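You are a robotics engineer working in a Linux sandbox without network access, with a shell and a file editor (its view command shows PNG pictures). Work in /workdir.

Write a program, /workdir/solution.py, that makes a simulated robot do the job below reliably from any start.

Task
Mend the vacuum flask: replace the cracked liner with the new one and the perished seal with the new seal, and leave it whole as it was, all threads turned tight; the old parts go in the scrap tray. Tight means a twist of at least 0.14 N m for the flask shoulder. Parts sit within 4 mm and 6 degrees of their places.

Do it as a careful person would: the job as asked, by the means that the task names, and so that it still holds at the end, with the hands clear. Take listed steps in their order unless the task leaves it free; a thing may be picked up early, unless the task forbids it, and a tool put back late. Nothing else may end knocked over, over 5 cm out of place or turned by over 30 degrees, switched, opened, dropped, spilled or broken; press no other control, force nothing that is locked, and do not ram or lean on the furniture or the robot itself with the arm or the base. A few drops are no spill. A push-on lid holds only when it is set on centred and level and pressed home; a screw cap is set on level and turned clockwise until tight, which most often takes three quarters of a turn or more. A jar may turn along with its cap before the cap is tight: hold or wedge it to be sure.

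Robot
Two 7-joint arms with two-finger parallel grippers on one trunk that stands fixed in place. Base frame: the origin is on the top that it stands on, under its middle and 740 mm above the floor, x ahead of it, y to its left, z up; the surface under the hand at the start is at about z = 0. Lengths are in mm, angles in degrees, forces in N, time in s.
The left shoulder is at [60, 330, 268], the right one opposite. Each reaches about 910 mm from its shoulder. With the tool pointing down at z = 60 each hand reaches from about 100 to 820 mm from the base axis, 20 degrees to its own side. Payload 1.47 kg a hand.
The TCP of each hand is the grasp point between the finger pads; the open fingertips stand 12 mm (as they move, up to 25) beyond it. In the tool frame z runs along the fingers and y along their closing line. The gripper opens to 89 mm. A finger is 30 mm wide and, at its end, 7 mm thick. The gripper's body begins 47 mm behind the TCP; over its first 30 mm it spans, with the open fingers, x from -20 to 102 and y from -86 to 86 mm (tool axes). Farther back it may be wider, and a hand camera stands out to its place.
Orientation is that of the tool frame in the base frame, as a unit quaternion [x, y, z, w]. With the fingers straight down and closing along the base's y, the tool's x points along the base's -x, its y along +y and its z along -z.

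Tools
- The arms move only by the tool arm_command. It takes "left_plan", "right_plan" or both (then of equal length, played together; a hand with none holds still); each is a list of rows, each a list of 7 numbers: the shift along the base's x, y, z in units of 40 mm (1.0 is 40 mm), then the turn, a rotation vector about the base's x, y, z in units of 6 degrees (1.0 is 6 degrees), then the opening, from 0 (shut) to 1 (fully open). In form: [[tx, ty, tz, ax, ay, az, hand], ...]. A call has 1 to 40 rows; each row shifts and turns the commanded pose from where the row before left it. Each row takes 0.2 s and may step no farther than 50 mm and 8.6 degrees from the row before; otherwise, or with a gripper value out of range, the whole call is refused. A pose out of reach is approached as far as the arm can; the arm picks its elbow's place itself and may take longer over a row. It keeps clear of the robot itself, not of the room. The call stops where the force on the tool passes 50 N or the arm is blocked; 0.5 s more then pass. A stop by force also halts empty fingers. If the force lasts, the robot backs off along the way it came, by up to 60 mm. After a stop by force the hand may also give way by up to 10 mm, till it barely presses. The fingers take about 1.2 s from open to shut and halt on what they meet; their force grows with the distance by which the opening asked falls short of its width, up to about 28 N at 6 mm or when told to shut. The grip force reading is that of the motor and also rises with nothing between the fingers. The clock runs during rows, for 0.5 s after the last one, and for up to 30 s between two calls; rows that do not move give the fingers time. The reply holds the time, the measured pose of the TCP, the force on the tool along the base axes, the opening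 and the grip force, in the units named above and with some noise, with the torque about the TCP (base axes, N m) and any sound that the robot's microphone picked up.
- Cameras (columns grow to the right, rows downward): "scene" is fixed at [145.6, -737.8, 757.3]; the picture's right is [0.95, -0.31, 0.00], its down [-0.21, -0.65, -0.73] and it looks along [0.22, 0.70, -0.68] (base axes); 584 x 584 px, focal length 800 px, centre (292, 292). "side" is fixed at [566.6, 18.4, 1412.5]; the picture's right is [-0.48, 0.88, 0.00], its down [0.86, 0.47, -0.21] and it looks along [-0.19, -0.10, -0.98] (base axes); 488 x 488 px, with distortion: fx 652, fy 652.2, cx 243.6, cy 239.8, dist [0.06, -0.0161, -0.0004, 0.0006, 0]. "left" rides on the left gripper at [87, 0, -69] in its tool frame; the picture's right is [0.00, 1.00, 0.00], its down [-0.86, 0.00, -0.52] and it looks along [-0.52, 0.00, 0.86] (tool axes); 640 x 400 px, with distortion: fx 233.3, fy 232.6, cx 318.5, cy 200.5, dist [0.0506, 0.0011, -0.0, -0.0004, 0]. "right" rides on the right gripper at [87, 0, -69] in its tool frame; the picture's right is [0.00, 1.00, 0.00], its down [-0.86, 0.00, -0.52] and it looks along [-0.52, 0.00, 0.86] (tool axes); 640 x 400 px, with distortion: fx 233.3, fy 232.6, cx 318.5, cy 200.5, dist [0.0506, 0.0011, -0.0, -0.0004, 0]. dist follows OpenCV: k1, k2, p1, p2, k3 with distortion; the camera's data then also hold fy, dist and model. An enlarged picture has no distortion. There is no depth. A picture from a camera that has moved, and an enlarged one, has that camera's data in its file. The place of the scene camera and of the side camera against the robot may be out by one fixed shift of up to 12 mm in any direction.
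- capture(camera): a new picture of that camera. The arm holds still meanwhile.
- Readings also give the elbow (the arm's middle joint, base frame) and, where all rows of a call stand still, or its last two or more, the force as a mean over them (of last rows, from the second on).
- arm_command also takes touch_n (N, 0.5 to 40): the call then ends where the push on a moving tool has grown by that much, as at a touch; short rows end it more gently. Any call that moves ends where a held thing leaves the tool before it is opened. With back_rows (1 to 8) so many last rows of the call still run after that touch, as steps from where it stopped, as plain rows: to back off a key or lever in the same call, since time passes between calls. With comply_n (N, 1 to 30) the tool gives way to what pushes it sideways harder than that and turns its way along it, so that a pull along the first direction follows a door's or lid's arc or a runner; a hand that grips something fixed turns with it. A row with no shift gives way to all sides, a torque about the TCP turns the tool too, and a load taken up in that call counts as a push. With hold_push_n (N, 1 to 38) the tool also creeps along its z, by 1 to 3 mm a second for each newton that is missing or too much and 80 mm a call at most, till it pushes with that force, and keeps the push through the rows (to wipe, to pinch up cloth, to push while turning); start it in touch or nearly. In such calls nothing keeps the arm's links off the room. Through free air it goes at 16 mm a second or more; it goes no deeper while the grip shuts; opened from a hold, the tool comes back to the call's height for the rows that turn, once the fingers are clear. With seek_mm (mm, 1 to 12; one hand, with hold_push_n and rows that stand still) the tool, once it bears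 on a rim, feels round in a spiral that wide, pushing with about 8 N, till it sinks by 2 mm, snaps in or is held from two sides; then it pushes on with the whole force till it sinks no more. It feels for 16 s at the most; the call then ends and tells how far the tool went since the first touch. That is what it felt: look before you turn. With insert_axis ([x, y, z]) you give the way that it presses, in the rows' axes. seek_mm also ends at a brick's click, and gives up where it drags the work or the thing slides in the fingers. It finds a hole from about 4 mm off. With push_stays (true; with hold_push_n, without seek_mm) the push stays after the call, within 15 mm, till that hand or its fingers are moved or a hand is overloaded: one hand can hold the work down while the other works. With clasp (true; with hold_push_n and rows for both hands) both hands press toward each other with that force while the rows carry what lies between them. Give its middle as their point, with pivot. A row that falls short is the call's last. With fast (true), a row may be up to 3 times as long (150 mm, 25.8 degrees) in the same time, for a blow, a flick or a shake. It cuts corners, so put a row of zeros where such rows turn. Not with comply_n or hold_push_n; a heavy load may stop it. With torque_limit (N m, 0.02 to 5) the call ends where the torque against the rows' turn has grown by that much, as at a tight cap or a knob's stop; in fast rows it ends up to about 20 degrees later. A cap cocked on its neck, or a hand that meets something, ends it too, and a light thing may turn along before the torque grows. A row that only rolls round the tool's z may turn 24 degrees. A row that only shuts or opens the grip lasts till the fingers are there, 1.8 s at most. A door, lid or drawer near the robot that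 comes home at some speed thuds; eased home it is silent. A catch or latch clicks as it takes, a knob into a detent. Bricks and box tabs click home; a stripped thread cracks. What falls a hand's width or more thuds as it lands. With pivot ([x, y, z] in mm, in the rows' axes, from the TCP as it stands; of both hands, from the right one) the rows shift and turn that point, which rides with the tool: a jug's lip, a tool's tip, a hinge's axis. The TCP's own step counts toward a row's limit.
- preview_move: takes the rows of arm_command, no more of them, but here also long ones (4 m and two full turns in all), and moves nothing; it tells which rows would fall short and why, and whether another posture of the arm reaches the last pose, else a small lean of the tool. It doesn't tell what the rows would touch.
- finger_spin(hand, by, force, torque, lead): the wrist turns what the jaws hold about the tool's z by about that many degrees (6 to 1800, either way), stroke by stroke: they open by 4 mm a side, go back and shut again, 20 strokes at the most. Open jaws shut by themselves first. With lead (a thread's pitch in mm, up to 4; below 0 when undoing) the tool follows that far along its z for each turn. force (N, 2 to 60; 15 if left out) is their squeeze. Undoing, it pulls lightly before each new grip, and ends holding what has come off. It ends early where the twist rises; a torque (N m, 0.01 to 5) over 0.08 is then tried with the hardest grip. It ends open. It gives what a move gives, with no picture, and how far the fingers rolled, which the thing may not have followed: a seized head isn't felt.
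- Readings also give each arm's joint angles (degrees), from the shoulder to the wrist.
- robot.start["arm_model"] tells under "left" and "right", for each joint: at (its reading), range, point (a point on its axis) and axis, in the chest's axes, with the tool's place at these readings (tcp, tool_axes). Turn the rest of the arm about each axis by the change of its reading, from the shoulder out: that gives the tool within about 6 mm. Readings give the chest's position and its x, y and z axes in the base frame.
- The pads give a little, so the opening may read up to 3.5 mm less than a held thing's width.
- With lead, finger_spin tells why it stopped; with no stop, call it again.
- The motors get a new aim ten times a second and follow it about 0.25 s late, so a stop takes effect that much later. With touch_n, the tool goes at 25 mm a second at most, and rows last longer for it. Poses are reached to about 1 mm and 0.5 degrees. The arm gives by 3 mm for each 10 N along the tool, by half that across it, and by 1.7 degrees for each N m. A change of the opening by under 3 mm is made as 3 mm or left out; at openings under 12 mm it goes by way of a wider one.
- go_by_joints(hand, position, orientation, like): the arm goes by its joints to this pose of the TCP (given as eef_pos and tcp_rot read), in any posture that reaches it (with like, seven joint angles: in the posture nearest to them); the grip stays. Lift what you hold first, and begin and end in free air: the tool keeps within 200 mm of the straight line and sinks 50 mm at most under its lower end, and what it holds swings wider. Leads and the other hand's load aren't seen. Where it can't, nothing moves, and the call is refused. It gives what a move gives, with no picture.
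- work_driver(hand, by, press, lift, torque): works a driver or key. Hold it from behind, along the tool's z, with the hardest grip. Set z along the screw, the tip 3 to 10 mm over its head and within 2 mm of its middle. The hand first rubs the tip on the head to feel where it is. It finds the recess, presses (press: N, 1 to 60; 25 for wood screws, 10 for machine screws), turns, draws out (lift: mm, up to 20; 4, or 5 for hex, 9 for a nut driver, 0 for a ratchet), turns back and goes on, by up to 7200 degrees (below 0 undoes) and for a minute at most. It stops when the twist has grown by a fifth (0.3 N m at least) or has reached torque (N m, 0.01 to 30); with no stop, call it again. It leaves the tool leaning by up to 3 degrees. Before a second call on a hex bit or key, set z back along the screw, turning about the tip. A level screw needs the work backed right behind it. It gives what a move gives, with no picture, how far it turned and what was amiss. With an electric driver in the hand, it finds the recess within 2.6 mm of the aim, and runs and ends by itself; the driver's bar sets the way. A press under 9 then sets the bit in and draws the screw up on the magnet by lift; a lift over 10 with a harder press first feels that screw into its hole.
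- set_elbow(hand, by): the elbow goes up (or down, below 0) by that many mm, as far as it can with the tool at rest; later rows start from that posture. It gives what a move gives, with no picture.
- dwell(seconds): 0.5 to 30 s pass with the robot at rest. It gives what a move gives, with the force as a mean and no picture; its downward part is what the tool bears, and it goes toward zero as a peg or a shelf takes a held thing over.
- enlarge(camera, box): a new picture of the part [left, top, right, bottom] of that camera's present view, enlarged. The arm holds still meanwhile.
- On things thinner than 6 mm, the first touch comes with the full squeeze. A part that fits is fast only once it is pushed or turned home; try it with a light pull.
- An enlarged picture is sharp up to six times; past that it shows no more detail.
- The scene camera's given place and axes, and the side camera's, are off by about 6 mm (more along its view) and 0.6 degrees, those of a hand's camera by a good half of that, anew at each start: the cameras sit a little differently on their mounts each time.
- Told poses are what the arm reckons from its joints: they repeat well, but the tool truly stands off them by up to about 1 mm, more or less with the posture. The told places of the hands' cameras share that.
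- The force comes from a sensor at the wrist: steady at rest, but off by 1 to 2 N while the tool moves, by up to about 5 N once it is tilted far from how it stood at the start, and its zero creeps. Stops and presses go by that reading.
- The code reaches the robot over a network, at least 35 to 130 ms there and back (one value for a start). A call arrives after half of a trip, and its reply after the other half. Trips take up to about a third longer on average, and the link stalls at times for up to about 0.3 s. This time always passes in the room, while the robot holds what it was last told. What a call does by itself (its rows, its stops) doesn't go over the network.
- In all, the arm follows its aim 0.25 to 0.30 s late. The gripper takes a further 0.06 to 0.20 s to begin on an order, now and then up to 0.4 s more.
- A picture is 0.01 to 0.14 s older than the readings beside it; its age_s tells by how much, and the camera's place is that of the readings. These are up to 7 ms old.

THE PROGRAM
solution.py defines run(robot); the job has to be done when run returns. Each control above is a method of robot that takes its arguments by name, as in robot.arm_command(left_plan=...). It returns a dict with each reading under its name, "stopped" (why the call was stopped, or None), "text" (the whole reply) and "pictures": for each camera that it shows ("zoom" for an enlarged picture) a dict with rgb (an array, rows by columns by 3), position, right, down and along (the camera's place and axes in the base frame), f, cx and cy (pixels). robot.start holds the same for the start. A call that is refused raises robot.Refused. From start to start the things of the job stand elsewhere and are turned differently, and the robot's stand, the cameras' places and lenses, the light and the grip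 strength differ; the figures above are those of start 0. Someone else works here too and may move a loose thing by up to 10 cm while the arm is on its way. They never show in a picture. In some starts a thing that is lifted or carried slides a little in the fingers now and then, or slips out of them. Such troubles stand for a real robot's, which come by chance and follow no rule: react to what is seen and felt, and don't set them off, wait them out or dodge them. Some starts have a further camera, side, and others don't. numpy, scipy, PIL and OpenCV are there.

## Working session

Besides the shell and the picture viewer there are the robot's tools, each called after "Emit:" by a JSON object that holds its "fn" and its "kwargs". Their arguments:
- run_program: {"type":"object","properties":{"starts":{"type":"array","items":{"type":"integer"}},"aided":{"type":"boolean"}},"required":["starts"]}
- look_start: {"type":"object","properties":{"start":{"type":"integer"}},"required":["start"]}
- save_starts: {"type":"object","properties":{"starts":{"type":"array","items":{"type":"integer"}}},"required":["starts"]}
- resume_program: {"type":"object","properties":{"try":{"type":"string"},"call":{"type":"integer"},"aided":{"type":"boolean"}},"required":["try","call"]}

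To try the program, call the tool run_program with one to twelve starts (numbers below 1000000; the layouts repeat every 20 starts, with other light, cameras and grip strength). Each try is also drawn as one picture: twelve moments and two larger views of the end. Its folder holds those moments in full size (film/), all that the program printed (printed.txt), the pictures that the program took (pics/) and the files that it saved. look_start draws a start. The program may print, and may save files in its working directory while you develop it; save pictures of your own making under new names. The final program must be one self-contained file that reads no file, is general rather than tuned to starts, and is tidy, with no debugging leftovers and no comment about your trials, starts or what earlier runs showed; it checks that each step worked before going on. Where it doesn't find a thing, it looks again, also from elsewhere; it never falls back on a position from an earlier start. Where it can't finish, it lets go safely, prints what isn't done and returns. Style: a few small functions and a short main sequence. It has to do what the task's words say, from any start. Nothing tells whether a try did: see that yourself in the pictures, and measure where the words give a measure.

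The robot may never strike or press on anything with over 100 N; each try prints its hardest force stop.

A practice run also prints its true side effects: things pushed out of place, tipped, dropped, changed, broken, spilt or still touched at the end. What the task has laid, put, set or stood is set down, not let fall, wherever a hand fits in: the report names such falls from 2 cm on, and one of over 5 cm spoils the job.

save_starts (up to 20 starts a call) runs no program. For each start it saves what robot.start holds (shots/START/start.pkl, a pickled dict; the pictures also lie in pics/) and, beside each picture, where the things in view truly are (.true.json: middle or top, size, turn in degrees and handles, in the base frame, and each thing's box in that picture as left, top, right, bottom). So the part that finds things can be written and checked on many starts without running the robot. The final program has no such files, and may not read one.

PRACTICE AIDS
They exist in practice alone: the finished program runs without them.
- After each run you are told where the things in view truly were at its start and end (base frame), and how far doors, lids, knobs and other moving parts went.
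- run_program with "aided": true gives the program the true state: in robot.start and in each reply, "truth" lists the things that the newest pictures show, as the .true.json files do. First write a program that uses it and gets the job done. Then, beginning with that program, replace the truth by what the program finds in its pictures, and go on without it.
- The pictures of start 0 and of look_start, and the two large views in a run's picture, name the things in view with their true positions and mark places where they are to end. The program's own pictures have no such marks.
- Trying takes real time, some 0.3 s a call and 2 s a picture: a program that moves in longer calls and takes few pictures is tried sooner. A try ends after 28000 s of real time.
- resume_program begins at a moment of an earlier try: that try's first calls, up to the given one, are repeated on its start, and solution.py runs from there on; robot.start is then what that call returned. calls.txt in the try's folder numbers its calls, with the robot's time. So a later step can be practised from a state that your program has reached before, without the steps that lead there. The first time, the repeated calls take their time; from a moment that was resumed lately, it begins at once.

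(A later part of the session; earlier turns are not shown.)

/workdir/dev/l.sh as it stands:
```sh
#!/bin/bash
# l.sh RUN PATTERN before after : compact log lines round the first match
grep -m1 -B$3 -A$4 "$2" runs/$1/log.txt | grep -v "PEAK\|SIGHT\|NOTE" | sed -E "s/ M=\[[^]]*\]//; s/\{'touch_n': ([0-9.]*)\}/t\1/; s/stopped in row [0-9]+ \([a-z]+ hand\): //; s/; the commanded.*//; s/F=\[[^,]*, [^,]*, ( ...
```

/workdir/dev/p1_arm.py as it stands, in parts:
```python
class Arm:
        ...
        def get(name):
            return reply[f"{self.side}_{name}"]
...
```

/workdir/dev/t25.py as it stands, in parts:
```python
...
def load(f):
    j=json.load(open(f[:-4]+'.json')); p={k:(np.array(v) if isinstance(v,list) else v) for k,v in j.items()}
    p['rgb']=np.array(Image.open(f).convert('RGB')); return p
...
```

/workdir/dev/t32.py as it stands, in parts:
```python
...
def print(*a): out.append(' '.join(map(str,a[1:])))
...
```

```bash
cd /workdir; sed -n 370,720p dev/p3_job.py
```

```text
        arm.lean_by(lean)
        arm.lower(15, 1.5, step=3)
        self.let_go(0)
        self.free_hand()
        return arm.bearing(xy) + roll

    def press(self, part):
        """Presses on the part's top with the fingertips, and checks that it is as low as it should be."""
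        arm = self.arm
        arm.go(z=max(arm.aim[2], part.top + 45), step=20)
        arm.opening = 28
        self.travel(part.xy, part.top + 45, self.stance(part.xy, part.top + TIP).roll)
        arm.lower(part.top + TIP - 5, touch=6, step=2)
        over = arm.pos[2] - TIP - part.top
        print('   PRESS', part.name, round(over, 1), arm.push)
        arm.go(z=arm.aim[2] + 20)
        if abs(over) > 3.5:
            raise Setback(f"the {part.name} is not home")


class Job(Bench):
    """The steps of the mending. Each can begin again from wherever a setback has left its part."""

    def __init__(self, robot):
        self.body = Part("flask body", 135, 95, (42, 45), ("green", 42, 45), seat=0)
        self.cover = Part("flask cover", 72, 30, (30,), ("green", 0, 26), seat=171, width=59, squeezed=58, hang=47,
                          clings=True, faintest=0.3)
        self.shoulder = Part("flask shoulder", 113, 47, (19,), ("blue", 19, 23), seat=123, width=51, squeezed=51,
                             hang=75)
        self.old_liner = Part("cracked liner", 185, 39, (14, 17.5), ("grey", 0, 12), seat=10, width=36, squeezed=36,
                              hang=179)
        self.old_seal = Part("perished seal", 12, 22, (14, 22), ("brown", 15, 21), seat=186, width=44, squeezed=21,
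                             hang=25, soft=True)
        self.new_liner = replace(self.old_liner, name="new liner", foot=4)
        self.new_seal = replace(self.old_seal, name="new seal", tint=("red", 15, 21))
        self.carton = Part("liner carton", 50, 60, (), (), seat=None)
        self.flask = [self.body, self.old_liner, self.old_seal, self.shoulder, self.cover]
        self.undone = 0.0           # how far the shoulder is unscrewed
        self.miss = np.zeros(2)     # how far beside the liner's axis the seal has come down so far
        self.closed_end = None      # where that end of the cover points, once it has been tipped on to its side
        super().__init__(robot, self.flask + [self.new_liner, self.new_seal, self.carton])

    def find_the_parts(self):
        self.left.park()
        self.right.swing_home()
        jitter = np.random.default_rng().uniform(-40, 40, 2) if self.tray is not None else 0
        self.tray = np.array([330.0, 70.0])
        for part in self.parts:
            part.xy = None
        pictures = self.look_round(np.add([350, -230], jitter)) + self.look_round(self.tray + jitter)
        self.locate_tray(pictures)
        for part, foot in ((self.cover, self.cover.seat), (self.new_liner, 4), (self.new_seal, 0)):
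            self.search(part, pictures, [foot])
        for part in self.flask:
            part.xy, part.foot = self.cover.xy, part.seat
        self.carton.xy = self.new_liner.xy
        self.clutter = ndimage.binary_opening(~bare_table(pictures) & ~self.taken(0, 20), np.ones((9, 9)))
        self.clutter[[0, -1]] = self.clutter[:, [0, -1]] = True     # nothing is known beyond the grid

    def pick_lying(self, cover):
        """Takes the cover from where it lies on its side; what points ahead then comes up when it is tipped."""
        camera = self.arm.camera
        cover.xy, cover.foot = find_lying(self.look_round(cover.xy), cover, self.body, self.clutter, 5)[0], 0
        if self.sight(cover, self.arm.heading):
            raise Setback("the flask cover has been moved")
        cover.xy, axis = find_lying([camera.zoom(camera.plumb_box)], cover, self.body, self.clutter, 1)
        self.doubted = cover.xy
        self.pick(cover, self.lean_for(cover), deeper=14, toward=self.closed_end, line=axis)

    def take_the_cover(self):
        """Takes the cover. One that has fallen over is tipped by a quarter turn instead, as often as it takes."""
        cover = self.cover
        try:
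            self.get_at(cover)
            if not cover.upturned:
                return self.pick(cover)
            self.pick(cover, self.lean_for(cover))
        except Lost:
            self.pick_lying(cover)
        self.closed_end = self.tip(78)
        raise Setback("the flask cover had fallen over")

    def take_the_cover_off(self):
        self.use_arm_for(self.cover.xy)
        self.take_the_cover()
        self.set_aside()
        self.confirm(self.cover)

    def regrip(self, roll):
        """Takes the shoulder anew, at the height to which its thread has brought it."""
        arm, shoulder = self.arm, self.shoulder
        arm.grip(shoulder.width + 12)
        arm.lower(shoulder.seat + shoulder.hang + np.clip(self.undone, 0, THREAD) * PITCH / 360)
        arm.go(roll=roll)
        arm.grip(0)
        if not self.holds(shoulder):
            raise Setback("the flask shoulder is not in the hand")

    def turn_shoulder(self, by, push, **options):
        """Pressing down keeps the body from turning along. Returns why the turn was stopped."""
        begin = self.arm.roll
        stopped = self.arm.turn_pressing(by, push, **options)
        self.undone += self.arm.roll - begin
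        return stopped

    def lift_off(self, empty):
        """The weight on a short lift tells whether the gripped shoulder is off; if so, it is set aside."""
        arm = self.arm
        arm.lift(8, step=4)
        print('   UNSCREW', self.undone, arm.push - empty)
        if arm.push < empty - 2.4:
            arm.lower(arm.aim[2] - 12, touch=4.5, step=3)
            return False
        self.grasp(self.shoulder)
        self.set_aside()
        self.confirm(self.shoulder)
        return True

    def unscrew_the_shoulder(self):
        shoulder = self.shoulder
        if not shoulder.seated:
            return
        self.use_arm_for(shoulder.xy)
        self.locate(shoulder)
        self.straddle(shoulder, shoulder.foot + shoulder.hang + 3)
        arm, empty, (first, last) = self.arm, self.arm.push, self.free_rolls(shoulder.xy)
        if self.undone > THREAD - 30:
            arm.grip(0)
            if self.lift_off(empty):
                return
        while self.undone < 2 * THREAD:
            self.regrip(first)
            if self.undone < 36:
                self.turn_shoulder(36, 32, step=2)
            stroke = last - arm.roll if self.undone < THREAD else 30
            stopped = self.turn_shoulder(stroke, 16, step=16, torque_limit=0.08)
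            arm.ease()
            if (stopped or self.undone > THREAD - 30) and self.lift_off(empty):
                return
        self.undone = 0.0
        raise Setback("the flask shoulder does not come off")

    def slide_up(self, seal, pinch):
        """A light pinch slides a seal up onto the liner's lip; squeezed any lower, it clamps the liner.
        Returns whether the seal has come off, without the liner."""
        arm, empty = self.arm, self.arm.push
        for opening in (pinch, pinch, pinch, pinch if seal.steep else 38, 0):
            if opening == 0 and seal.steep:
                arm.go(seal.xy - 1.6 * seal.cant, step=2)
            arm.grip(opening)
            arm.lift(8.4, step=3)
            print('   PULL', opening, arm.pos[2], arm.width, arm.squeeze, round(arm.push - empty, 1))
            if arm.push < empty - 1.3:
                arm.lower(LIP - 10)
                return False
        return self.holds(seal)

    def pull_off(self, seal):
        """Takes a seal off the liner; a cocked one by the two sides that are level with each other."""
        for pinch in (42.0, 41.6, 42.3, 41.2):
            self.locate(seal)
            if not seal.seated:
                return self.take(seal)
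            self.straddle(seal, LIP - 6, line=angle_of(seal.cant) if seal.cocked else None)
            if self.slide_up(seal, pinch):
                return self.grasp(seal)
            self.arm.grip(64)
        raise Setback(f"the {seal.name} does not come off")

    def scrap(self, part, along):
        self.use_arm_for(part.xy, self.tray + along * unit(self.tray_angle))
        self.locate_tray()
        if part.soft and part.seated:
            self.pull_off(part)
        else:
            self.take(part)
        self.set_down(self.tray + along * unit(self.tray_angle), 4, 35)
        self.let_go(4)
        self.confirm(part)
        self.locate_tray()
        if self.outside_tray(part.xy) > 0:
            raise Setback(f"the {part.name} is not in the tray")

    def scrap_the_seal(self):
        self.scrap(self.old_seal, 45)

    def scrap_the_liner(self):
        self.scrap(self.old_liner, -45)

    def fit_the_liner(self):
        liner = self.new_liner
        self.use_arm_for(liner.xy, self.body.xy)
        self.take(liner)
        self.locate(self.body)
        self.set_down(self.body.xy, liner.seat, self.body.top)
        self.let_go(liner.seat)
        self.confirm(liner)

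    def turn_over(self, seal):
        """Turns an upturned seal past its edge by leaning the hand from one side far to the other.
        It is taken from the top of the cover, as the table would be in the way of the first lean."""
        arm, cover = self.arm, self.cover
        self.pick(seal)
        self.locate(cover)
        self.set_down(cover.xy, cover.top, cover.top)
        arm.go(z=arm.aim[2] + 3)
        self.let_go(cover.top)
        self.locate(seal)
        self.pick(seal, 55)
        self.tip(123)

    def take_squarely(self, seal):
        """Centres a seal between the fingers and takes it crosswise; returns how far ahead of the TCP it sits."""
        arm = self.arm
        self.get_at(seal)
        if seal.upturned:
            self.turn_over(seal)
            raise Setback("the new seal lay upside down")
        self.gauge(seal, seal.foot + seal.hang)
        self.straddle(seal, seal.foot + seal.hang, line=arm.heading + 90)
        arm.grip(0)
        ahead = (seal.xy - arm.pos[:2]) @ unit(arm.heading)
        self.grasp(seal)
        return ahead

    def lay_on(self, seal, liner):
        """Lets the squeezed seal spring round on the liner's lip, with the fingers down beside it as walls."""
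        arm = self.arm
        self.locate(liner)
        for across in (90, 0):
            self.gauge(liner, LIP + 6, arm.bearing(liner.xy) + across)
        roll, forward = arm.roll, unit(arm.heading)
        xy = liner.xy - self.miss - (self.take_squarely(seal) + SPRING) * forward
        self.set_down(xy, LIP, LIP, roll)
        arm.go(z=arm.aim[2] + 1)
        arm.centre(xy)
        print('   LAY', np.round(frame(arm.heading) @ (arm.pos[:2] - xy), 2).tolist(), np.round(xy - liner.xy, 2).tolist(), arm.pos[2])
        arm.grip(seal.width - 4)
        for _ in range(2):
            arm.lower(LIP + 4, touch=5, step=3)
        arm.grip(seal.width + 1)
        self.let_go(seal.seat)

    def level(self, seal):
        """Pushes a cocked seal from its low side till it drops over the liner's neck; returns whether it has."""
        for _ in range(4):
            self.locate(seal)
            print('   CANT', np.hypot(*seal.cant).round(2), angle_of(seal.cant).round())
            if not seal.seated or seal.steep or not seal.cocked:
                break
            low = angle_of(seal.cant)
            self.straddle(seal, LIP + 5, shift=-5 * unit(low), line=low + 90)
            self.arm.grip(seal.width)
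            self.arm.grip(64)
        return seal.seated and not seal.cocked

    def fit_the_seal(self):
        seal = self.new_seal
        self.use_arm_for(seal.xy, self.body.xy)
        if seal.seated and not self.level(seal):
            self.miss = self.miss + seal.cant / 6
            self.pull_off(seal)
            self.set_aside()
        if not seal.seated:
            self.lay_on(seal, self.new_liner)
            if not self.level(seal):
                raise Setback("the new seal does not sit level")
        self.press(seal)

    def tighten(self):
        """Turns on in small steps, pressing hard so that the body stays; returns whether the twist is reached."""
        arm = self.arm
        for step in range(20):
            arm.turn_pressing(-2, 28, step=1.5)
            arm.play([arm.row()] * 3)
            print('   TIGHT', arm.roll, arm.twist, arm.push)
            if arm.twist > TIGHT or step > 5 and arm.twist < 0.08:
                break
        return arm.twist > 0.17

    def screw_down(self, first, last):
        """Screws the held shoulder down, stroke by stroke, till it is tight."""
        arm, self.undone = self.arm, THREAD
        while self.undone > -THREAD:
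            stopped = self.turn_shoulder(last - arm.roll, 16, step=12, torque_limit=0.08)
            print('   SCREW', self.undone, arm.pos, arm.twist, stopped)
            if arm.roll - last < 50:
                arm.ease()
                self.regrip(first)
            if stopped and self.tighten():
                self.undone = 0.0
                return
        self.undone = 0.0
        raise Setback("the flask shoulder does not get tight")

    def screw_the_shoulder_on(self):
        shoulder, seal = self.shoulder, self.new_seal
        self.unscrew_the_shoulder()
        if seal.cocked or not seal.seated:
            self.fit_the_seal()
        self.use_arm_for(shoulder.xy, self.body.xy)
        self.take(shoulder)
        self.locate(seal)
        if seal.cocked or not seal.seated:
            raise Setback("the new seal has left its seat")
        last, first = self.free_rolls(self.body.xy)
        self.set_down(self.body.xy, shoulder.seat + 6, seal.top, first)
        shoulder.xy, shoulder.foot, self.held = self.body.xy, shoulder.seat, None
        self.screw_down(first, last)
        self.arm.ease()
        self.arm.grip(shoulder.width + 16)
        self.press(shoulder)

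    def put_the_cover_on(self):
        cover = self.cover
        self.use_arm_for(cover.xy, self.shoulder.xy)
        self.take_the_cover()
        self.locate(self.shoulder)
        self.set_down(self.shoulder.xy, cover.seat, self.shoulder.top)
        self.let_go(cover.seat)
        self.press(cover)
        self.confirm(cover)


def attempt(job, step, troubles):
    """Tries a step, each time from a free hand, till it works; returns the last setback if it never does."""
    setback = None
    for _ in range(TRIES):
        try:
            if setback:
                job.free_hand()
            return step()
        except troubles as trouble:
            setback = trouble
            print(f"Setback: {trouble}.")
    return setback


def run(robot):
    job, troubles = Job(robot), (Setback, robot.Refused)
    steps = [job.find_the_parts, job.take_the_cover_off, job.unscrew_the_shoulder, job.scrap_the_seal,
             job.scrap_the_liner, job.fit_the_liner, job.fit_the_seal, job.screw_the_shoulder_on, job.put_the_cover_on]
    for number, step in enumerate(steps):
        print('STEP', step.__name__)
        setback = attempt(job, step, troubles)
        if setback:
            left = ", ".join(step.__name__.replace("_", " ") for step in steps[number:])
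            print(f"Not done: {left}. Reason: {setback}.")
            break
    attempt(job, job.free_hand, troubles)
```

```bash
cd /workdir; cat dev/e24.py; grep -n "GAP\|Setback\|^T new seal" runs/103_start0/log.txt | head -60; ls runs/103_start0 runs/103_start0/pics | head -80
```

```text
def run(robot):
    job, troubles = Job(robot), (Setback, robot.Refused)
    seal = job.new_seal
    def spoil():
        job.use_arm_for(seal.xy, job.body.xy); job.get_at(seal)
        if not seal.upturned: job.turn_over(seal)
        robot.capture(camera=job.arm.side); print('>>', job.arm.side, 'tilt', robot.T['new seal']['tilt'])
    steps = [job.find_the_parts, job.take_the_cover_off, job.unscrew_the_shoulder, job.scrap_the_seal,
             job.scrap_the_liner, job.fit_the_liner, spoil, job.fit_the_seal, job.screw_the_shoulder_on, job.put_the_cover_on]
    for step in steps:
        print('STEP', step.__name__)
        if attempt(job, step, troubles):
            print('Not done', step.__name__); break
    attempt(job, job.free_hand, troubles)
37:   GAP flask cover 110 0.0 -93 351
73:   GAP flask shoulder 110 0.0 -93 351
138:   GAP perished seal 110 0.0 -94 356
197:   GAP cracked liner 110 0.0 188 355
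237:   GAP new liner 138 0.0 227 360
299:   GAP new seal 21 29.89419760304145 65 139
306:Setback: the new seal is not in the hand.
345:Setback: the right arm does not reach [ 165. -323.].
375:Setback: the right arm does not reach [ 165. -323.].
404:Setback: the right arm does not reach [ 165. -323.].
434:Setback: the right arm does not reach [ 165. -323.].
464:Setback: the right arm does not reach [ 165. -323.].
494:Setback: the right arm does not reach [ 165. -323.].
524:Setback: the right arm does not reach [ 165. -323.].
554:Setback: the right arm does not reach [ 165. -323.].
583:Setback: the right arm does not reach [ 165. -323.].
612:Setback: the right arm does not reach [ 165. -323.].
642:Setback: the right arm does not reach [ 165. -323.].
runs/103_start0:
calls.txt
film
film.png
log.pkl
log.txt
pics
printed.txt
solution.py

runs/103_start0/pics:
000_left.json
000_left.png
000_right.json
000_right.png
000_scene.json
000_scene.png
000_side.json
000_side.png
005_right.json
005_right.png
008_right.json
008_right.png
010_right.json
010_right.png
013_right.json
013_right.png
018_zoom.json
018_zoom.png
021_zoom.json
021_zoom.png
042_zoom.json
042_zoom.png
047_zoom.json
047_zoom.png
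050_zoom.json
050_zoom.png
096_zoom.json
096_zoom.png
100_right.json
100_right.png
105_right.json
105_right.png
107_zoom.json
107_zoom.png
110_zoom.json
110_zoom.png
138_zoom.json
138_zoom.png
140_right.json
140_right.png
143_right.json
143_right.png
147_right.json
147_right.png
152_right.json
152_right.png
154_zoom.json
154_zoom.png
156_zoom.json
156_zoom.png
173_zoom.json
173_zoom.png
175_right.json
175_right.png
177_right.json
177_right.png
185_zoom.json
185_zoom.png
187_zoom.json
187_zoom.png
190_right.json
190_right.png
197_zoom.json
197_zoom.png
204_zoom.json
204_zoom.png
214_zoom.json
214_zoom.png
220_zoom.json
```

```bash
cd /workdir; sed -n 280,312p runs/103_start0/log.txt | cut -c1-220; cat runs/103_start0/pics/199_right.json | head -40; ls runs/103_start0/pics | grep -E "^(18|19|20|21)"; cat dev/dbg.py
```

```text
   PEAK sight [ 169.6 -245. ] 0.87
   UNDERSIDE new seal 1.0
   SIGHT new seal [170.6, -246.28] [0.0, 0.0]
 185  388.2 r 23  p=[169.4, -141.2, 299.9] h=-60 F=[0.4, 0.2, -0.3] M=[-0.04, 0.05, -0.01] w=52.4 g=0.0 j=[-39, -93, 33, 139, 42, 126, 48]
 186  389.4 r go_by_joints  p=[169.1, -142.2, 299.9] h=-60 F=[0.1, 0.5, 0.0] M=[-0.07, 0.02, 0.0] w=52.4 g=0.0 j=[-19, -80, 34, 142, 37, 112, 64]
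 187  390.4 r go_by_joints  p=[169.6, -142.4, 299.9] h=-60 F=[0.2, 0.2, -0.4] M=[-0.03, 0.04, 0.0] w=52.4 g=0.1 j=[-8, -74, 33, 143, 33, 106, 72]
 188  391.5 r go_by_joints  p=[169.4, -142.6, 299.7] h=-60 F=[0.4, 0.3, -0.2] M=[-0.03, 0.06, 0.0] w=52.4 g=0.1 j=[6, -66, 29, 144, 26, 98, 83]
 189  392.6 r go_by_joints  p=[169.5, -142.7, 299.7] h=-60 F=[0.2, 0.5, -0.2] M=[-0.07, 0.03, 0.0] w=52.4 g=0.0 j=[21, -60, 22, 145, 20, 93, 94]
 190  394.0 r go_by_joints  p=[169.6, -142.7, 299.8] h=-60 F=[0.1, 0.3, -0.4] M=[-0.05, 0.03, 0.0] w=52.4 g=0.0 j=[54, -54, 4, 146, 3, 88, 116]
 191 r enlarge locate:new seal
   PEAK sight [ 171.2 -247.5] 0.87
   UNDERSIDE new seal 1.0
   SIGHT new seal [170.77, -245.83] [0.0, 0.0]
   LOCATED new seal [170.69, -246.06] err [ 1.7 -0.1] cam [1.18, 0.02, 0.31, -0.14]
 192  397.2 r 12  p=[339.9, -199.2, 299.8] h=25 F=[0.3, 0.5, -0.2] M=[-0.07, 0.04, -0.01] w=66.4 g=0.1 j=[74, -44, -35, 134, -23, 84, 25]
 193  398.4 r go_by_joints  p=[340.0, -200.2, 300.3] h=25 F=[0.6, 0.2, -0.2] M=[-0.02, 0.09, -0.01] w=66.4 g=0.0 j=[55, -37, -22, 135, -14, 80, 14]
 194  399.3 r go_by_joints  p=[340.1, -200.4, 300.3] h=25 F=[0.3, 0.3, -0.2] M=[-0.04, 0.06, -0.01] w=66.4 g=0.0 j=[53, -37, -21, 135, -13, 80, 13]
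 195  400.1 r go_by_joints  p=[340.1, -200.1, 300.2] h=25 F=[0.4, 0.4, -0.2] M=[-0.05, 0.07, -0.02] w=66.4 g=0.1 j=[50, -36, -19, 135, -11, 80, 12]
 196  402.1 r 7  p=[339.9, -199.7, 299.8] h=25 F=[-0.04, 0.13, 0.16] M=[0.0, -0.01, -0.01] w=66.4 g=0.1 j=[52, -8, -25, 112, -2, 105, 3]
   GAP new seal 21 29.89419760304145 65 139
 197  404.4 r 8  p=[170.5, -246.4, 299.8] h=80 F=[0.1, 0.4, -0.1] M=[-0.05, 0.03, -0.05] w=66.4 g=0.1 j=[67, -46, -6, 142, -13, 112, -18]
 198  406.0 r 5  p=[170.7, -246.1, 200.4] h=80 F=[0.0, 0.3, -0.2] M=[-0.03, 0.03, -0.04] w=66.4 g=0.1 j=[67, -45, -8, 158, -14, 96, -15]
 199 r capture straddle:new seal
   THERE new seal 1.0 0.82
 200  413.9 r 36 {'touch_n': 3.0} p=[170.5, -246.2, 28.6] h=80 F=[0.1, 0.4, -0.4] M=[-0.09, 0.04, -0.05] w=66.4 g=0.2 j=[65, -16, -13, 172, -20, 52, -10]
 201  416.1 r 3  p=[170.7, -246.0, 28.8] h=80 F=[0.14, 0.43, 0.03] M=[-0.09, 0.05, -0.06] w=0.0 g=22.9 j=[65, -16, -13, 172, -20, 52, -10]
Setback: the new seal is not in the hand.
 202  416.9 r 1  p=[170.7, -246.0, 28.8] h=80 F=[0.11, 0.46, -0.25] M=[-0.06, 0.04, -0.05] w=0.0 g=22.7 j=[65, -16, -13, 172, -20, 52, -10]
 203  418.5 r 3  p=[170.8, -245.9, 29.1] h=80 F=[-0.58, 0.44, 1.36] M=[-0.09, 0.05, -0.04] w=16.0 g=0.1 j=[65, -16, -13, 172, -20, 52, -10]
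 204  421.5 r 12  p=[170.3, -246.0, 299.8] h=80 F=[0.0, 0.2, -0.3] M=[-0.05, 0.03, -0.05] w=16.0 g=0.2 j=[68, -46, -6, 142, -13, 113, -17]
 205  422.5 r 2  p=[170.3, -245.9, 300.0] h=80 F=[0.1, 0.4, -0.3] M=[-0.06, 0.05, -0.05] w=16.0 g=0.0 j=[68, -46, -6, 142, -13, 113, -17]
 206  424.7 r 8  p=[340.7, -199.8, 300.5] h=25 F=[0.1, 0.1, 0.1] M=[0.02, 0.0, -0.03] w=16.0 g=0.1 j=[50, -8, -23, 112, -2, 105, 3]
 207  426.7 r 7  p=[339.8, -199.8, 300.0] h=25 F=[0.48, 0.36, -0.36] M=[-0.04, 0.05, -0.02] w=16.0 g=0.0 j=[50, -36, -19, 135, -11, 79, 12]
185_zoom.json
185_zoom.png
187_zoom.json
187_zoom.png
190_right.json
190_right.png
197_zoom.json
197_zoom.png
204_zoom.json
204_zoom.png
214_zoom.json
214_zoom.png


import pickle as _pk, time as _time
_run = run
_out = open('log.txt', 'w'); _print = print
def print(*a):
    if a and str(a[0]).startswith(('Not done', '!! Trace', '>>', 'Setback')): _print(*a)
    _print(*a, file=_out, flush=True)
import sys as _sys
def _where():
    f = _sys._getframe(2); names = []; part = ''
    while f:
        if f.f_code.co_name in ('locate', 'confirm', 'straddle', 'look_round', 'find_the_parts', 'scrap', 'fetch'): names.append(f.f_code.co_name)
        if not part and 'part' in f.f_locals and hasattr(f.f_locals['part'], 'name'): part = f.f_locals['part'].name
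        f = f.f_back
    return (names[0] if names else '') + ':' + part
_peak = peak; _last = [None]; _spy = [None]
def peak(score, grid):
    r = _peak(score, grid); _last[0] = r
    who = _sys._getframe(1).f_code.co_name
    if who in ('sight', 'straddle', 'search', 'parking_spot'): print('   PEAK', who, r[0], round(float(r[1]), 2))
    return r
def _true(part):
    t = _spy[0].T.get(part.name)
    if t is None: return None
    return np.array(t['centre'][:2]) - (25.3 * unit(t['yaw']) if part.name == 'flask body' else 0)
if 'Bench' in globals():
    _locate = Bench.locate; _ft = find_tray
    def locate_(self, part):
        _locate(self, part); t = _true(part)
        print('   LOCATED', part.name, np.round(part.xy, 2).tolist(), 'err', None if t is None else part.xy - t, 'cam', np.round(self.arm.camera.error, 2).tolist())
    Bench.locate = locate_
    _sight = Camera.sight
    def sight_(self, part):
        r = _sight(self, part)
        if r: print('   SIGHT', part.name, np.round(self.place(r), 2).tolist(), np.round(r.cant, 2).tolist() if part.soft else '')
        return r
    Camera.sight = sight_
    def find_tray(p, near=None):
        r = _ft(p, near); print('   TRAY', r, round(float(_last[0][1]), 2), _spy[0].tray); return r
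class _Spy:
    def __init__(s, robot):
        s._r = robot; s.start = dict(robot.start); s.start.setdefault('arm_model', {'left': {'point': [[60., 330., 0]]}, 'right': {'point': [[60., -330., 0]]}}); s.Refused = robot.Refused; s.T = {}; s.tray = None; s.now = set(); s.tag = ''; s.log = []; s.n = 0; s.t0 = _time.time()
        s._truth(robot.start); s.last = robot.start; _spy[0] = s
        s.start['pictures'] = dict(s.start.get('pictures') or {})
        for h in ('left', 'right'):
            if h not in s.start['pictures'] and h + '_tcp_rot' in s.start:
                R = Rotation.from_quat(s.start[h + '_tcp_rot'])
                s.start['pictures'][h] = dict(position=s.start[h + '_eef_pos'] + R.apply([87, 0, -69]), down=R.apply([-.8554, 0, -.5179]), along=R.apply([-.5179, 0, .8554]), f=233.3, cx=318.5, cy=200.5, right=R.apply([0, 1, 0]), rgb=np.ones((400, 640, 3)) * globals().get('WOODS', {}).get(h, WOOD))
    def _truth(s, r):
        ts = [t for t in r.get('truth') or [] if 'centre' in t]
        for t in r.get('truth') or []:
            if t['name'] == 'scrap tray' and 'top' in t:
                if s.tray != t['top']: print('      T tray', t['top'], t['yaw'])
                s.tray = t['top']
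        s.now = {t['name'] for t in ts}
        for t in ts:
            o = s.T.get(t['name'])
            if o is None or max(abs(a - b) for a, b in zip(o['centre'], t['centre'])) > 1.5 or abs(o['tilt'] - t['tilt']) > 1 or abs(wrap(o['yaw'] - t['yaw'])) > 2:
                print('      T', t['name'], t['centre'], 'yaw', t['yaw'], 'tilt', t['tilt'], t['foot_top_z'])
            s.T[t['name']] = t
    def __getattr__(s, name):
        f = getattr(s._r, name)
        def g(**k):
            try:
                r = f(**k)
            except s.Refused as e:
                print('REFUSED', name, e); raise
            s.n += 1
            h = k.get('hand') or k.get('camera') or ('left' if 'left_plan' in k else 'right')
            if h not in ('left', 'right'): h = 'right'
            opts = {a: b for a, b in k.items() if not a.endswith('_plan') and a not in ('hand', 'camera', 'orientation', 'like', 'position')}
            rows = k.get(h + '_plan')
            if r.get('pictures'):
                p = list(r['pictures'].values())[0]
                s.tag = _where()
                s.log.append(dict(n=s.n, tag=s.tag, kind=name, side=h, pos=s.last[h + '_eef_pos'], rot=s.last[h + '_tcp_rot'], width=s.last[h + '_width'],
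                                  pic={a: b for a, b in p.items() if a != 'rgb'}, truth=r.get('truth')))
                print(f"{s.n:4d} {h[0]} {name} {s.tag}")
                s._truth(r)
            elif h + '_eef_pos' in r:
                s.last = r
                x = Rotation.from_quat(r[h + '_tcp_rot']).apply([1, 0, 0])
                print(f"{s.n:4d} {r['clock']:6.1f} {h[0]} {len(rows) if rows else name} {opts or ''} p={r[h + '_eef_pos']} h={np.degrees(np.arctan2(x[1], x[0])):.0f} F={r.get(h + '_mean force', r[h + '_force'])} M={r[h + '_moment']} w={r[h + '_width']} g={r[h + '_grip_force']} j={[round(v) for v in r[h + '_joint angles']]}" + (' STOP ' + r['stopped'][:110] if r['stopped'] else ''))
            extra = [l for l in r['text'].split('\n') if l.strip() and not l.startswith(('left_', 'right_', 'chest', 'clock', 'left joints', 'right joints', 'stopped in', 'head pan'))]
            if extra and not r.get('pictures'): print('      NOTE', extra)
            return r
        return g
def run(robot):
    np.set_printoptions(precision=1, suppress=True, linewidth=160)
    spy = _Spy(robot)
    try:
        _run(spy)
    except BaseException:
        import traceback; print('!! Trace', traceback.format_exc()[-500:])
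    finally:
        _pk.dump(spy.log, open('log.pkl', 'wb'))
        print('FINAL', {n: (t['centre'], t['yaw'], t['tilt']) for n, t in spy.T.items()})
        print('REAL', round(_time.time() - spy.t0))cat: runs/103_start0/pics/199_right.json: No such file or directory
```

```bash
cd /workdir; ls -d runs/*_start0 | tr '\n' ' '; for r in $(ls -d runs/*_start0 | tail -8); do echo $r; grep -h "Setback" $r/printed.txt | sort | uniq -c | head -5; grep -h "T new seal" $r/log.txt | head -3; done; cat runs/103_start0/printed.txt | head -20; tail -5 runs/103_start0/calls.txt
```

```text
runs/002_start0 runs/003_start0 runs/004_start0 runs/005_start0 runs/006_start0 runs/007_start0 runs/008_start0 runs/009_start0 runs/010_start0 runs/011_start0 runs/012_start0 runs/013_start0 runs/014_start0 runs/015_start0 runs/016_start0 runs/021_start0 runs/030_start0 runs/031_start0 runs/032_start0 runs/033_start0 runs/048_start0 runs/052_start0 runs/053_start0 runs/061_start0 runs/080_start0 runs/087_start0 runs/097_start0 runs/100_start0 runs/103_start0 runs/052_start0
      T new seal [169.0, -246.0, 6.0] yaw 30.0 tilt 0 [0.0, 12.0]
runs/053_start0
      T new seal [169.0, -246.0, 6.0] yaw 30.0 tilt 0 [0.0, 12.0]
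   SIGHT new seal [170.5, -245.78] [0.0, 0.0]
   SIGHT new seal [170.56, -245.62] [0.0, 0.0]
runs/061_start0
      T new seal [169.0, -246.0, 6.0] yaw 30.0 tilt 0 [0.0, 12.0]
   SIGHT new seal [170.99, -246.16] [0.0, 0.0]
   SIGHT new seal [170.52, -246.04] [0.0, 0.0]
runs/080_start0
      1 Setback: the new seal lay upside down.
      T new seal [169.0, -246.0, 6.0] yaw 30.0 tilt 0 [0.0, 12.0]
   SIGHT new seal [170.77, -246.23] [0.0, 0.0]
   SIGHT new seal [170.72, -245.95] [0.0, 0.0]
runs/087_start0
      3 Setback: dropped.
      8 Setback: the perished seal was not found.
      T new seal [169.0, -246.0, 6.0] yaw 30.0 tilt 0 [0.0, 12.0]
runs/097_start0
      T new seal [169.0, -246.0, 6.0] yaw 30.0 tilt 0 [0.0, 12.0]
runs/100_start0
      3 Setback: the flask cover had fallen over.
      T new seal [169.0, -246.0, 6.0] yaw 30.0 tilt 0 [0.0, 12.0]
runs/103_start0
      1 Setback: the new seal is not in the hand.
     11 Setback: the right arm does not reach [ 165. -323.].
      T new seal [169.0, -246.0, 6.0] yaw 30.0 tilt 0 [0.0, 12.0]
   SIGHT new seal [170.6, -246.28] [0.0, 0.0]
   SIGHT new seal [170.77, -245.83] [0.0, 0.0]
Setback: the new seal is not in the hand.
Setback: the right arm does not reach [ 165. -323.].
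Setback: the right arm does not reach [ 165. -323.].
Setback: the right arm does not reach [ 165. -323.].
Setback: the right arm does not reach [ 165. -323.].
Setback: the right arm does not reach [ 165. -323.].
Setback: the right arm does not reach [ 165. -323.].
Setback: the right arm does not reach [ 165. -323.].
Setback: the right arm does not reach [ 165. -323.].
Setback: the right arm does not reach [ 165. -323.].
Setback: the right arm does not reach [ 165. -323.].
Setback: the right arm does not reach [ 165. -323.].
Not done spoil
447 789.8 s arm_command
448 790.8 s arm_command
449 791.8 s arm_command
450 792.8 s arm_command
451 795.0 s arm_command
```

View /workdir/runs/103_start0/film.png

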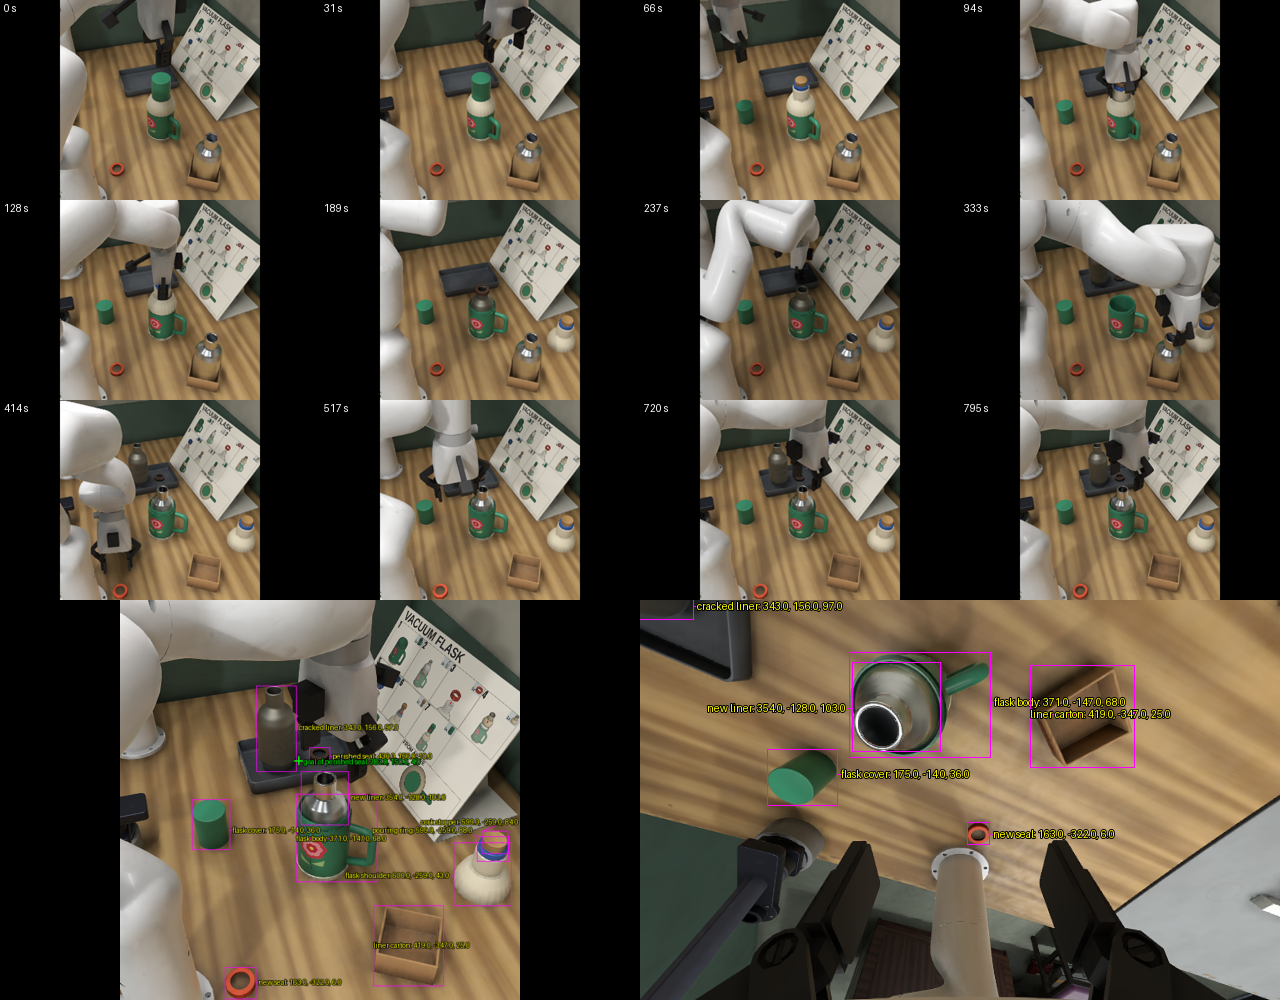

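```bash
cd /workdir; cat dev/e33.py; cut -c1-260 runs/102_*/printed.txt | head -50; ls shots | head -30; python3 - <<'E'
import json,glob,numpy as np
for s in range(20):
    f=glob.glob(f'shots/{s}/pics/*scene*.true.json')
    if not f: continue
    d={}
    for g in glob.glob(f'shots/{s}/pics/*.true.json'):
        t=json.load(open(g)); t=t if isinstance(t,list) else t.get('things',t)
        for x in t:
            if 'centre' in x: d[x['name']]=x['centre']
    p=np.array(d.get('new seal',[0,0,0])[:2]); print(s,p,round(np.linalg.norm(p-[60,-330])),round(np.linalg.norm(p-[60,330])))
E
```

```text
def run(robot):
    troubles = (Setback, robot.Refused)
    job = job_from_truth(robot, 'right'); job.arm.opening = OPEN; job.arm.camera.wide()
    for p in (job.body, job.new_liner): p.xy, p.foot = job.body.xy, p.seat
    job.carton.foot = 0
    for p in (job.cover, job.shoulder, job.new_seal): p.foot = 0
    if job.new_seal.xy is None: job.new_seal.xy = np.array([320., -469])
    if job.tray is None: job.tray = np.array([383., 150])
    job.tray_angle = 0
    for step in [job.fit_the_seal]:
        print('STEP', step.__name__)
        if attempt(job, step, troubles):
            print('Not done', step.__name__); break
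    attempt(job, job.free_hand, troubles)
>> 0 0 170 right hand would fall short: row 1 (row 1: joint 4 at its end (1 is at the shoulder); short by 11.0 mm and 0.0 degrees; another posture of the arm reaches the last pose) | first: every row is in reach
>> 0 60 170 right hand would fall short: row 1 (row 1: joint 4 at its end (1 is at the shoulder); short by 11.0 mm and 0.0 degrees; another posture of the arm reaches the last pose) | first: every row is in reach
>> 24 0 90 right hand would fall short: row 1 (row 1: joint 4 at its end (1 is at the shoulder); short by 9.0 mm and 0.0 degrees; no clear posture reaches the last pose from here; it does with the tool turned by | first: every row is in reach
>> 24 60 130 right hand would fall short: row 1 (row 1: the arm would meet the robot's body; short by 5.0 mm and 0.0 degrees; no clear posture reaches the last pose from here; it does with the tool turned by [24.0 | first: every row is in reach
>> 36 0 80 right hand would fall short: row 1 (row 1: the arm would meet the robot's body; short by 8.0 mm and 0.0 degrees; no clear posture reaches the last pose from here; it does with the tool turned by [21.0 | first: every row is in reach
>> 36 60 130 right hand would fall short: row 1 (row 1: the arm would meet the robot's body; short by 4.0 mm and 0.0 degrees; no clear posture reaches the last pose from here; it does with the tool turned by [21.0 | first: every row is in reach
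0
1
10
11
12
13
14
15
16
17
18
19
2
3
4
5
6
7
8
9
0 [ 169. -246.] 138 586
1 [451. -11.] 505 519
2 [323.  84.] 490 360
3 [ 534. -229.] 485 733
4 [ 188. -211.] 175 556
5 [370. -31.] 431 476
6 [325. -58.] 380 470
7 [ 424. -229.] 378 667
8 [ 426. -170.] 399 620
9 [406. -49.] 446 513
10 [476. 110.] 606 471
11 [ 393. -413.] 343 814
12 [ 374. -228.] 330 640
13 [334.  80.] 493 371
14 [ 233. -150.] 250 510
15 [ 315. -181.] 295 571
16 [ 408. -263.] 354 688
17 [ 230. -160.] 240 519
18 [ 415. -320.] 355 741
19 [256.   4.] 387 380
```

```bash
cd /workdir; ls -d runs/10[12]_*; awk '/^def run\(robot\)/{c++} c==2' runs/102_*/solution.py | sed -n 1,32p; cat runs/102_*/printed.txt | cut -c1-420; grep -n "Setback\|GAP" runs/101_*/log.txt | head; W=200 dev/l.sh $(basename runs/101_*) "GAP new seal" 3 8 | head -30
```

```text
runs/101_start180
runs/102_start9
def run(robot):
    job = Job(robot); arm = job.arm; job.left.park(); arm.swing_home(); job.tray = np.array([383., 150])
    for lean in (0, 24, 36):
        arm.go(arm.home, CLEAR_Z, 0); arm.lean_by(lean)
        for roll in (0, 60):
            arm.go(arm.base + 300 * unit(-30), 300, roll); arm.square_up(); arm.go(z=60)
            res = []
            for out in range(280, 60, -10):
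                goal = np.r_[arm.base + out * unit(-30), 28]
                r = robot.preview_move(right_plan=[arm.row(goal - arm.aim)])
                res.append((out, r['text']))
                if 'short' in r['text'] and 'no row' not in r['text'].lower() and out < 280 and r['text'] != res[0][1]: break
            print('>>', lean, roll, res[-1][0], res[-1][1][:200].replace('\n', ' '), '| first:', res[0][1][:60])
            arm.go(z=300)


import pickle as _pk, time as _time
_run = run
_out = open('log.txt', 'w'); _print = print
def print(*a):
    if a and str(a[0]).startswith(('Not done', '!! Trace', '>>', 'Setback')): _print(*a)
    _print(*a, file=_out, flush=True)
import sys as _sys
def _where():
    f = _sys._getframe(2); names = []; part = ''
    while f:
        if f.f_code.co_name in ('locate', 'confirm', 'straddle', 'look_round', 'find_the_parts', 'scrap', 'fetch'): names.append(f.f_code.co_name)
        if not part and 'part' in f.f_locals and hasattr(f.f_locals['part'], 'name'): part = f.f_locals['part'].name
        f = f.f_back
    return (names[0] if names else '') + ':' + part
_peak = peak; _last = [None]; _spy = [None]
def peak(score, grid):
>> 0 0 170 right hand would fall short: row 1 (row 1: joint 4 at its end (1 is at the shoulder); short by 11.0 mm and 0.0 degrees; another posture of the arm reaches the last pose) | first: every row is in reach
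>> 0 60 170 right hand would fall short: row 1 (row 1: joint 4 at its end (1 is at the shoulder); short by 11.0 mm and 0.0 degrees; another posture of the arm reaches the last pose) | first: every row is in reach
>> 24 0 90 right hand would fall short: row 1 (row 1: joint 4 at its end (1 is at the shoulder); short by 9.0 mm and 0.0 degrees; no clear posture reaches the last pose from here; it does with the tool turned by | first: every row is in reach
>> 24 60 130 right hand would fall short: row 1 (row 1: the arm would meet the robot's body; short by 5.0 mm and 0.0 degrees; no clear posture reaches the last pose from here; it does with the tool turned by [24.0 | first: every row is in reach
>> 36 0 80 right hand would fall short: row 1 (row 1: the arm would meet the robot's body; short by 8.0 mm and 0.0 degrees; no clear posture reaches the last pose from here; it does with the tool turned by [21.0 | first: every row is in reach
>> 36 60 130 right hand would fall short: row 1 (row 1: the arm would meet the robot's body; short by 4.0 mm and 0.0 degrees; no clear posture reaches the last pose from here; it does with the tool turned by [21.0 | first: every row is in reach
28:   GAP new liner 196 0.0 250 354
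37:   GAP new liner 210 0.0 250 354
70:   GAP new seal 10 36.0 21 94
79:Setback: the new seal is not in the hand.
84:Setback: the right hand was held up on its way (stopped in row 2 (right hand): the arm was blocked (arm near the robot's body); the commanded pose is now the measured one).
118:   GAP new liner 196 0 250 354
132:   GAP new liner 210 0 250 354
185:   GAP new seal 11 36.0 21 95
196:Setback: the new seal is not in the hand.
203:Setback: the right hand was held up on its way (stopped in row 3 (right hand): the arm was blocked (arm near the robot's body); the commanded pose is now the measured one).
38 r go_by_joints  p=[340.0,-200.1,300.1] h=25 F0.5 w=65.9 g=0.1 j=[-7,-38,24,135,14,80,-15]
39 r go_by_joints  p=[339.9,-200.0,299.9] h=25 F0.4 w=65.9 g=0.0 j=[4,-35,16,135,9,79,-10]
40 r 9  p=[340.2,-200.1,299.7] h=25 F0.33 w=65.9 g=0.0 j=[3,-2,22,108,0,110,-1]
GAP new seal 10 36.0 21 94
41 r 2  p=[340.2,-200.1,299.7] h=25 F0.7 w=65.9 g=0.0 j=[3,-2,22,108,0,110,-1]
42 r 8  p=[142.8,-379.9,300.2] h=-30 F0.4 w=65.9 g=0.1 j=[-20,-45,-7,142,-2,119,6]
43 r 5  p=[143.1,-379.8,199.8] h=-30 F0.5 w=65.9 g=0.0 j=[-21,-44,-8,158,-3,102,6]
44 r capture straddle:new seal
THERE new seal 1.0 0.72
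45 r 36 t3.0 p=[143.7,-379.9,99.4] h=-30 F0.4 w=65.9 g=0.1 j=[-20,-31,-11,169,-5,78,5]
46 r 3  p=[145.9,-380.9,101.3] h=-30 F4.01 w=0.0 g=13.9 j=[-21,-32,-11,168,-4,78,5]
```

```bash
cd /workdir; for f in p0_head p1_arm p2_see p3_job; do cp dev/$f.py dev/${f}_v6a.py; done; cat dev/sub.py; cat dev/elib.py; head -3 runs/101_start180/calls.txt; grep -n "^ *1 \|resum" runs/101_start180/log.txt | head -3; grep -n "Setback" runs/093_start180/log.txt | head -3; W=160 dev/l.sh 093_start180 "Setback" 12 12 | head -40
```

```text
def sub(path, pairs):
    s=open(path).read()
    for a,b in pairs:
        assert s.count(a)==1,(path,a,s.count(a))
        s=s.replace(a,b)
    open(path,'w').write(s)
def between(path,a,b,new):
    s=open(path).read(); i=s.index(a); j=s.index(b,i) if b else len(s)
    open(path,'w').write(s[:i]+new+s[j:])


def proj(p, X):
    r = np.array(X, float) - p['position']; d = r @ p['along']
    return p['cx'] + p['f'] * (r @ p['right']) / d, p['cy'] + p['f'] * (r @ p['down']) / d
_scene = [None]
def side_peek(robot, at, half=45):
    if _scene[0] is None: _scene[0] = robot.capture(camera='scene')['pictures']['scene']
    u, v = proj(_scene[0], at)
    robot.enlarge(camera='scene', box=[int(u - half), int(v - half * .8), int(u + half), int(v + half * .8)])
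def zoom_under(robot, arm, depth, half=56):
    """enlarged picture of the tool axis at this depth under the TCP"""
    d = np.array([-87, 0, 69 + depth]); v = 200.5 + 232.6 * (d @ [-.8554, 0, -.5179]) / (d @ [-.5179, 0, .8554])
    return arm.camera.balanced(robot.enlarge(camera=arm.side, box=[319 - half, int(v - half * .8), 319 + half, int(v + half * .8)])['pictures']['zoom'])
def tr(robot, arm, name):
    robot.enlarge(camera=arm.side, box=[246, 215, 390, 340]); t = robot.T.get(name)
    return f"{t['centre']} t{t['tilt']}"
def st(arm): return f"z{arm.pos[2]:.0f} w{arm.width} g{arm.squeeze} F{arm.push:.1f}"
def job_from_truth(robot, side):
    job = Job(robot); job.arm = getattr(job, side); arm = job.arm; arm.opening = arm.width
    for c in ('scene', side): robot.capture(camera=c)
    for p in job.parts:
        t = robot.T.get(p.name)
        if t: p.xy = _true(p); p.foot = t['foot_top_z'][0]
    if 'cork stopper' in robot.T: job.shoulder.foot = robot.T['cork stopper']['foot_top_z'][1] - 113
    if robot.tray: job.tray = np.array(robot.tray[:2], float)
    return job
1 3.5 s go_by_joints
2 7.1 s go_by_joints
3 10.3 s arm_command
8:   1 r capture :
316:Setback: the right hand was held up on its way (stopped in row 14 (right hand): the held thing left the tool; the commanded pose is now the measured one).
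382:Setback: the right arm does not reach [ 141. -378.].
441:Setback: the right arm does not reach [ 141. -378.].
217 r 7  p=[169.2,-249.6,299.8] h=70 F0.2 w=65.9 g=0.1 j=[25,-53,17,144,-1,108,-38]
218 r 5  p=[169.0,-248.9,199.9] h=70 F0.5 w=65.9 g=0.0 j=[27,-54,20,160,3,93,-34]
219 r capture straddle:new seal
THERE new seal 1.0 0.8
220 r 36 t3.0 p=[168.9,-248.7,28.3] h=70 F0.3 w=65.9 g=0.1 j=[23,-25,32,176,7,48,-25]
221 r 3  p=[169.5,-248.6,29.2] h=70 F2.85 w=20.8 g=21.5 j=[24,-25,32,177,7,48,-26]
222 r 7  p=[169.0,-248.9,43.7] h=70 F0.3 w=20.8 g=21.6 j=[25,-30,31,176,8,54,-27]
223 r 1  p=[168.9,-248.9,43.6] h=70 F0.29 w=20.8 g=21.6 j=[25,-30,31,176,8,54,-27]
224 r 12  p=[169.1,-248.8,300.0] h=70 F0.1 w=20.8 g=21.4 j=[25,-53,17,144,-1,108,-37]
225 r 17  p=[320.4,-469.3,300.7] h=18 F0.4 w=28.0 g=0.1 j=[-2,-21,-12,124,-17,97,-30] STOP the held thing left the tool
Setback: the right hand was held up on its way (the held thing left the tool
226 r 1  p=[320.5,-469.1,300.3] h=18 F0.18 w=0.0 g=19.6 j=[-2,-21,-12,124,-17,97,-30]
227 r 3  p=[320.5,-469.1,300.3] h=18 F0.16 w=16.0 g=0.1 j=[-2,-21,-12,124,-17,97,-30]
228 r 3  p=[320.5,-469.1,300.3] h=18 F0.2 w=16.0 g=0.1 j=[-2,-21,-12,124,-17,97,-30]
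229 r 8  p=[339.7,-199.1,300.6] h=25 F0.3 w=16.0 g=0.2 j=[13,-12,11,116,2,100,-2]
230 r 7  p=[340.0,-199.9,300.9] h=25 F0.3 w=16.0 g=0.1 j=[14,-34,9,136,5,78,-5]
231 r 5  p=[339.4,-200.8,430.3] h=25 F0.4 w=16.0 g=0.1 j=[13,-30,8,111,4,98,-5]
232 r go_by_joints  p=[339.9,-200.0,430.1] h=25 F0.1 w=16.0 g=0.1 j=[25,-29,0,110,0,98,0]
233 r 12  p=[384.0,-211.5,299.9] h=110 F0.2 w=16.0 g=0.1 j=[41,-28,-17,130,-8,77,-82]
234 r enlarge locate:new liner
235 r 23  p=[319.8,-49.5,300.2] h=-70 F0.3 w=16.0 g=0.0 j=[16,-21,26,124,10,76,108]
```

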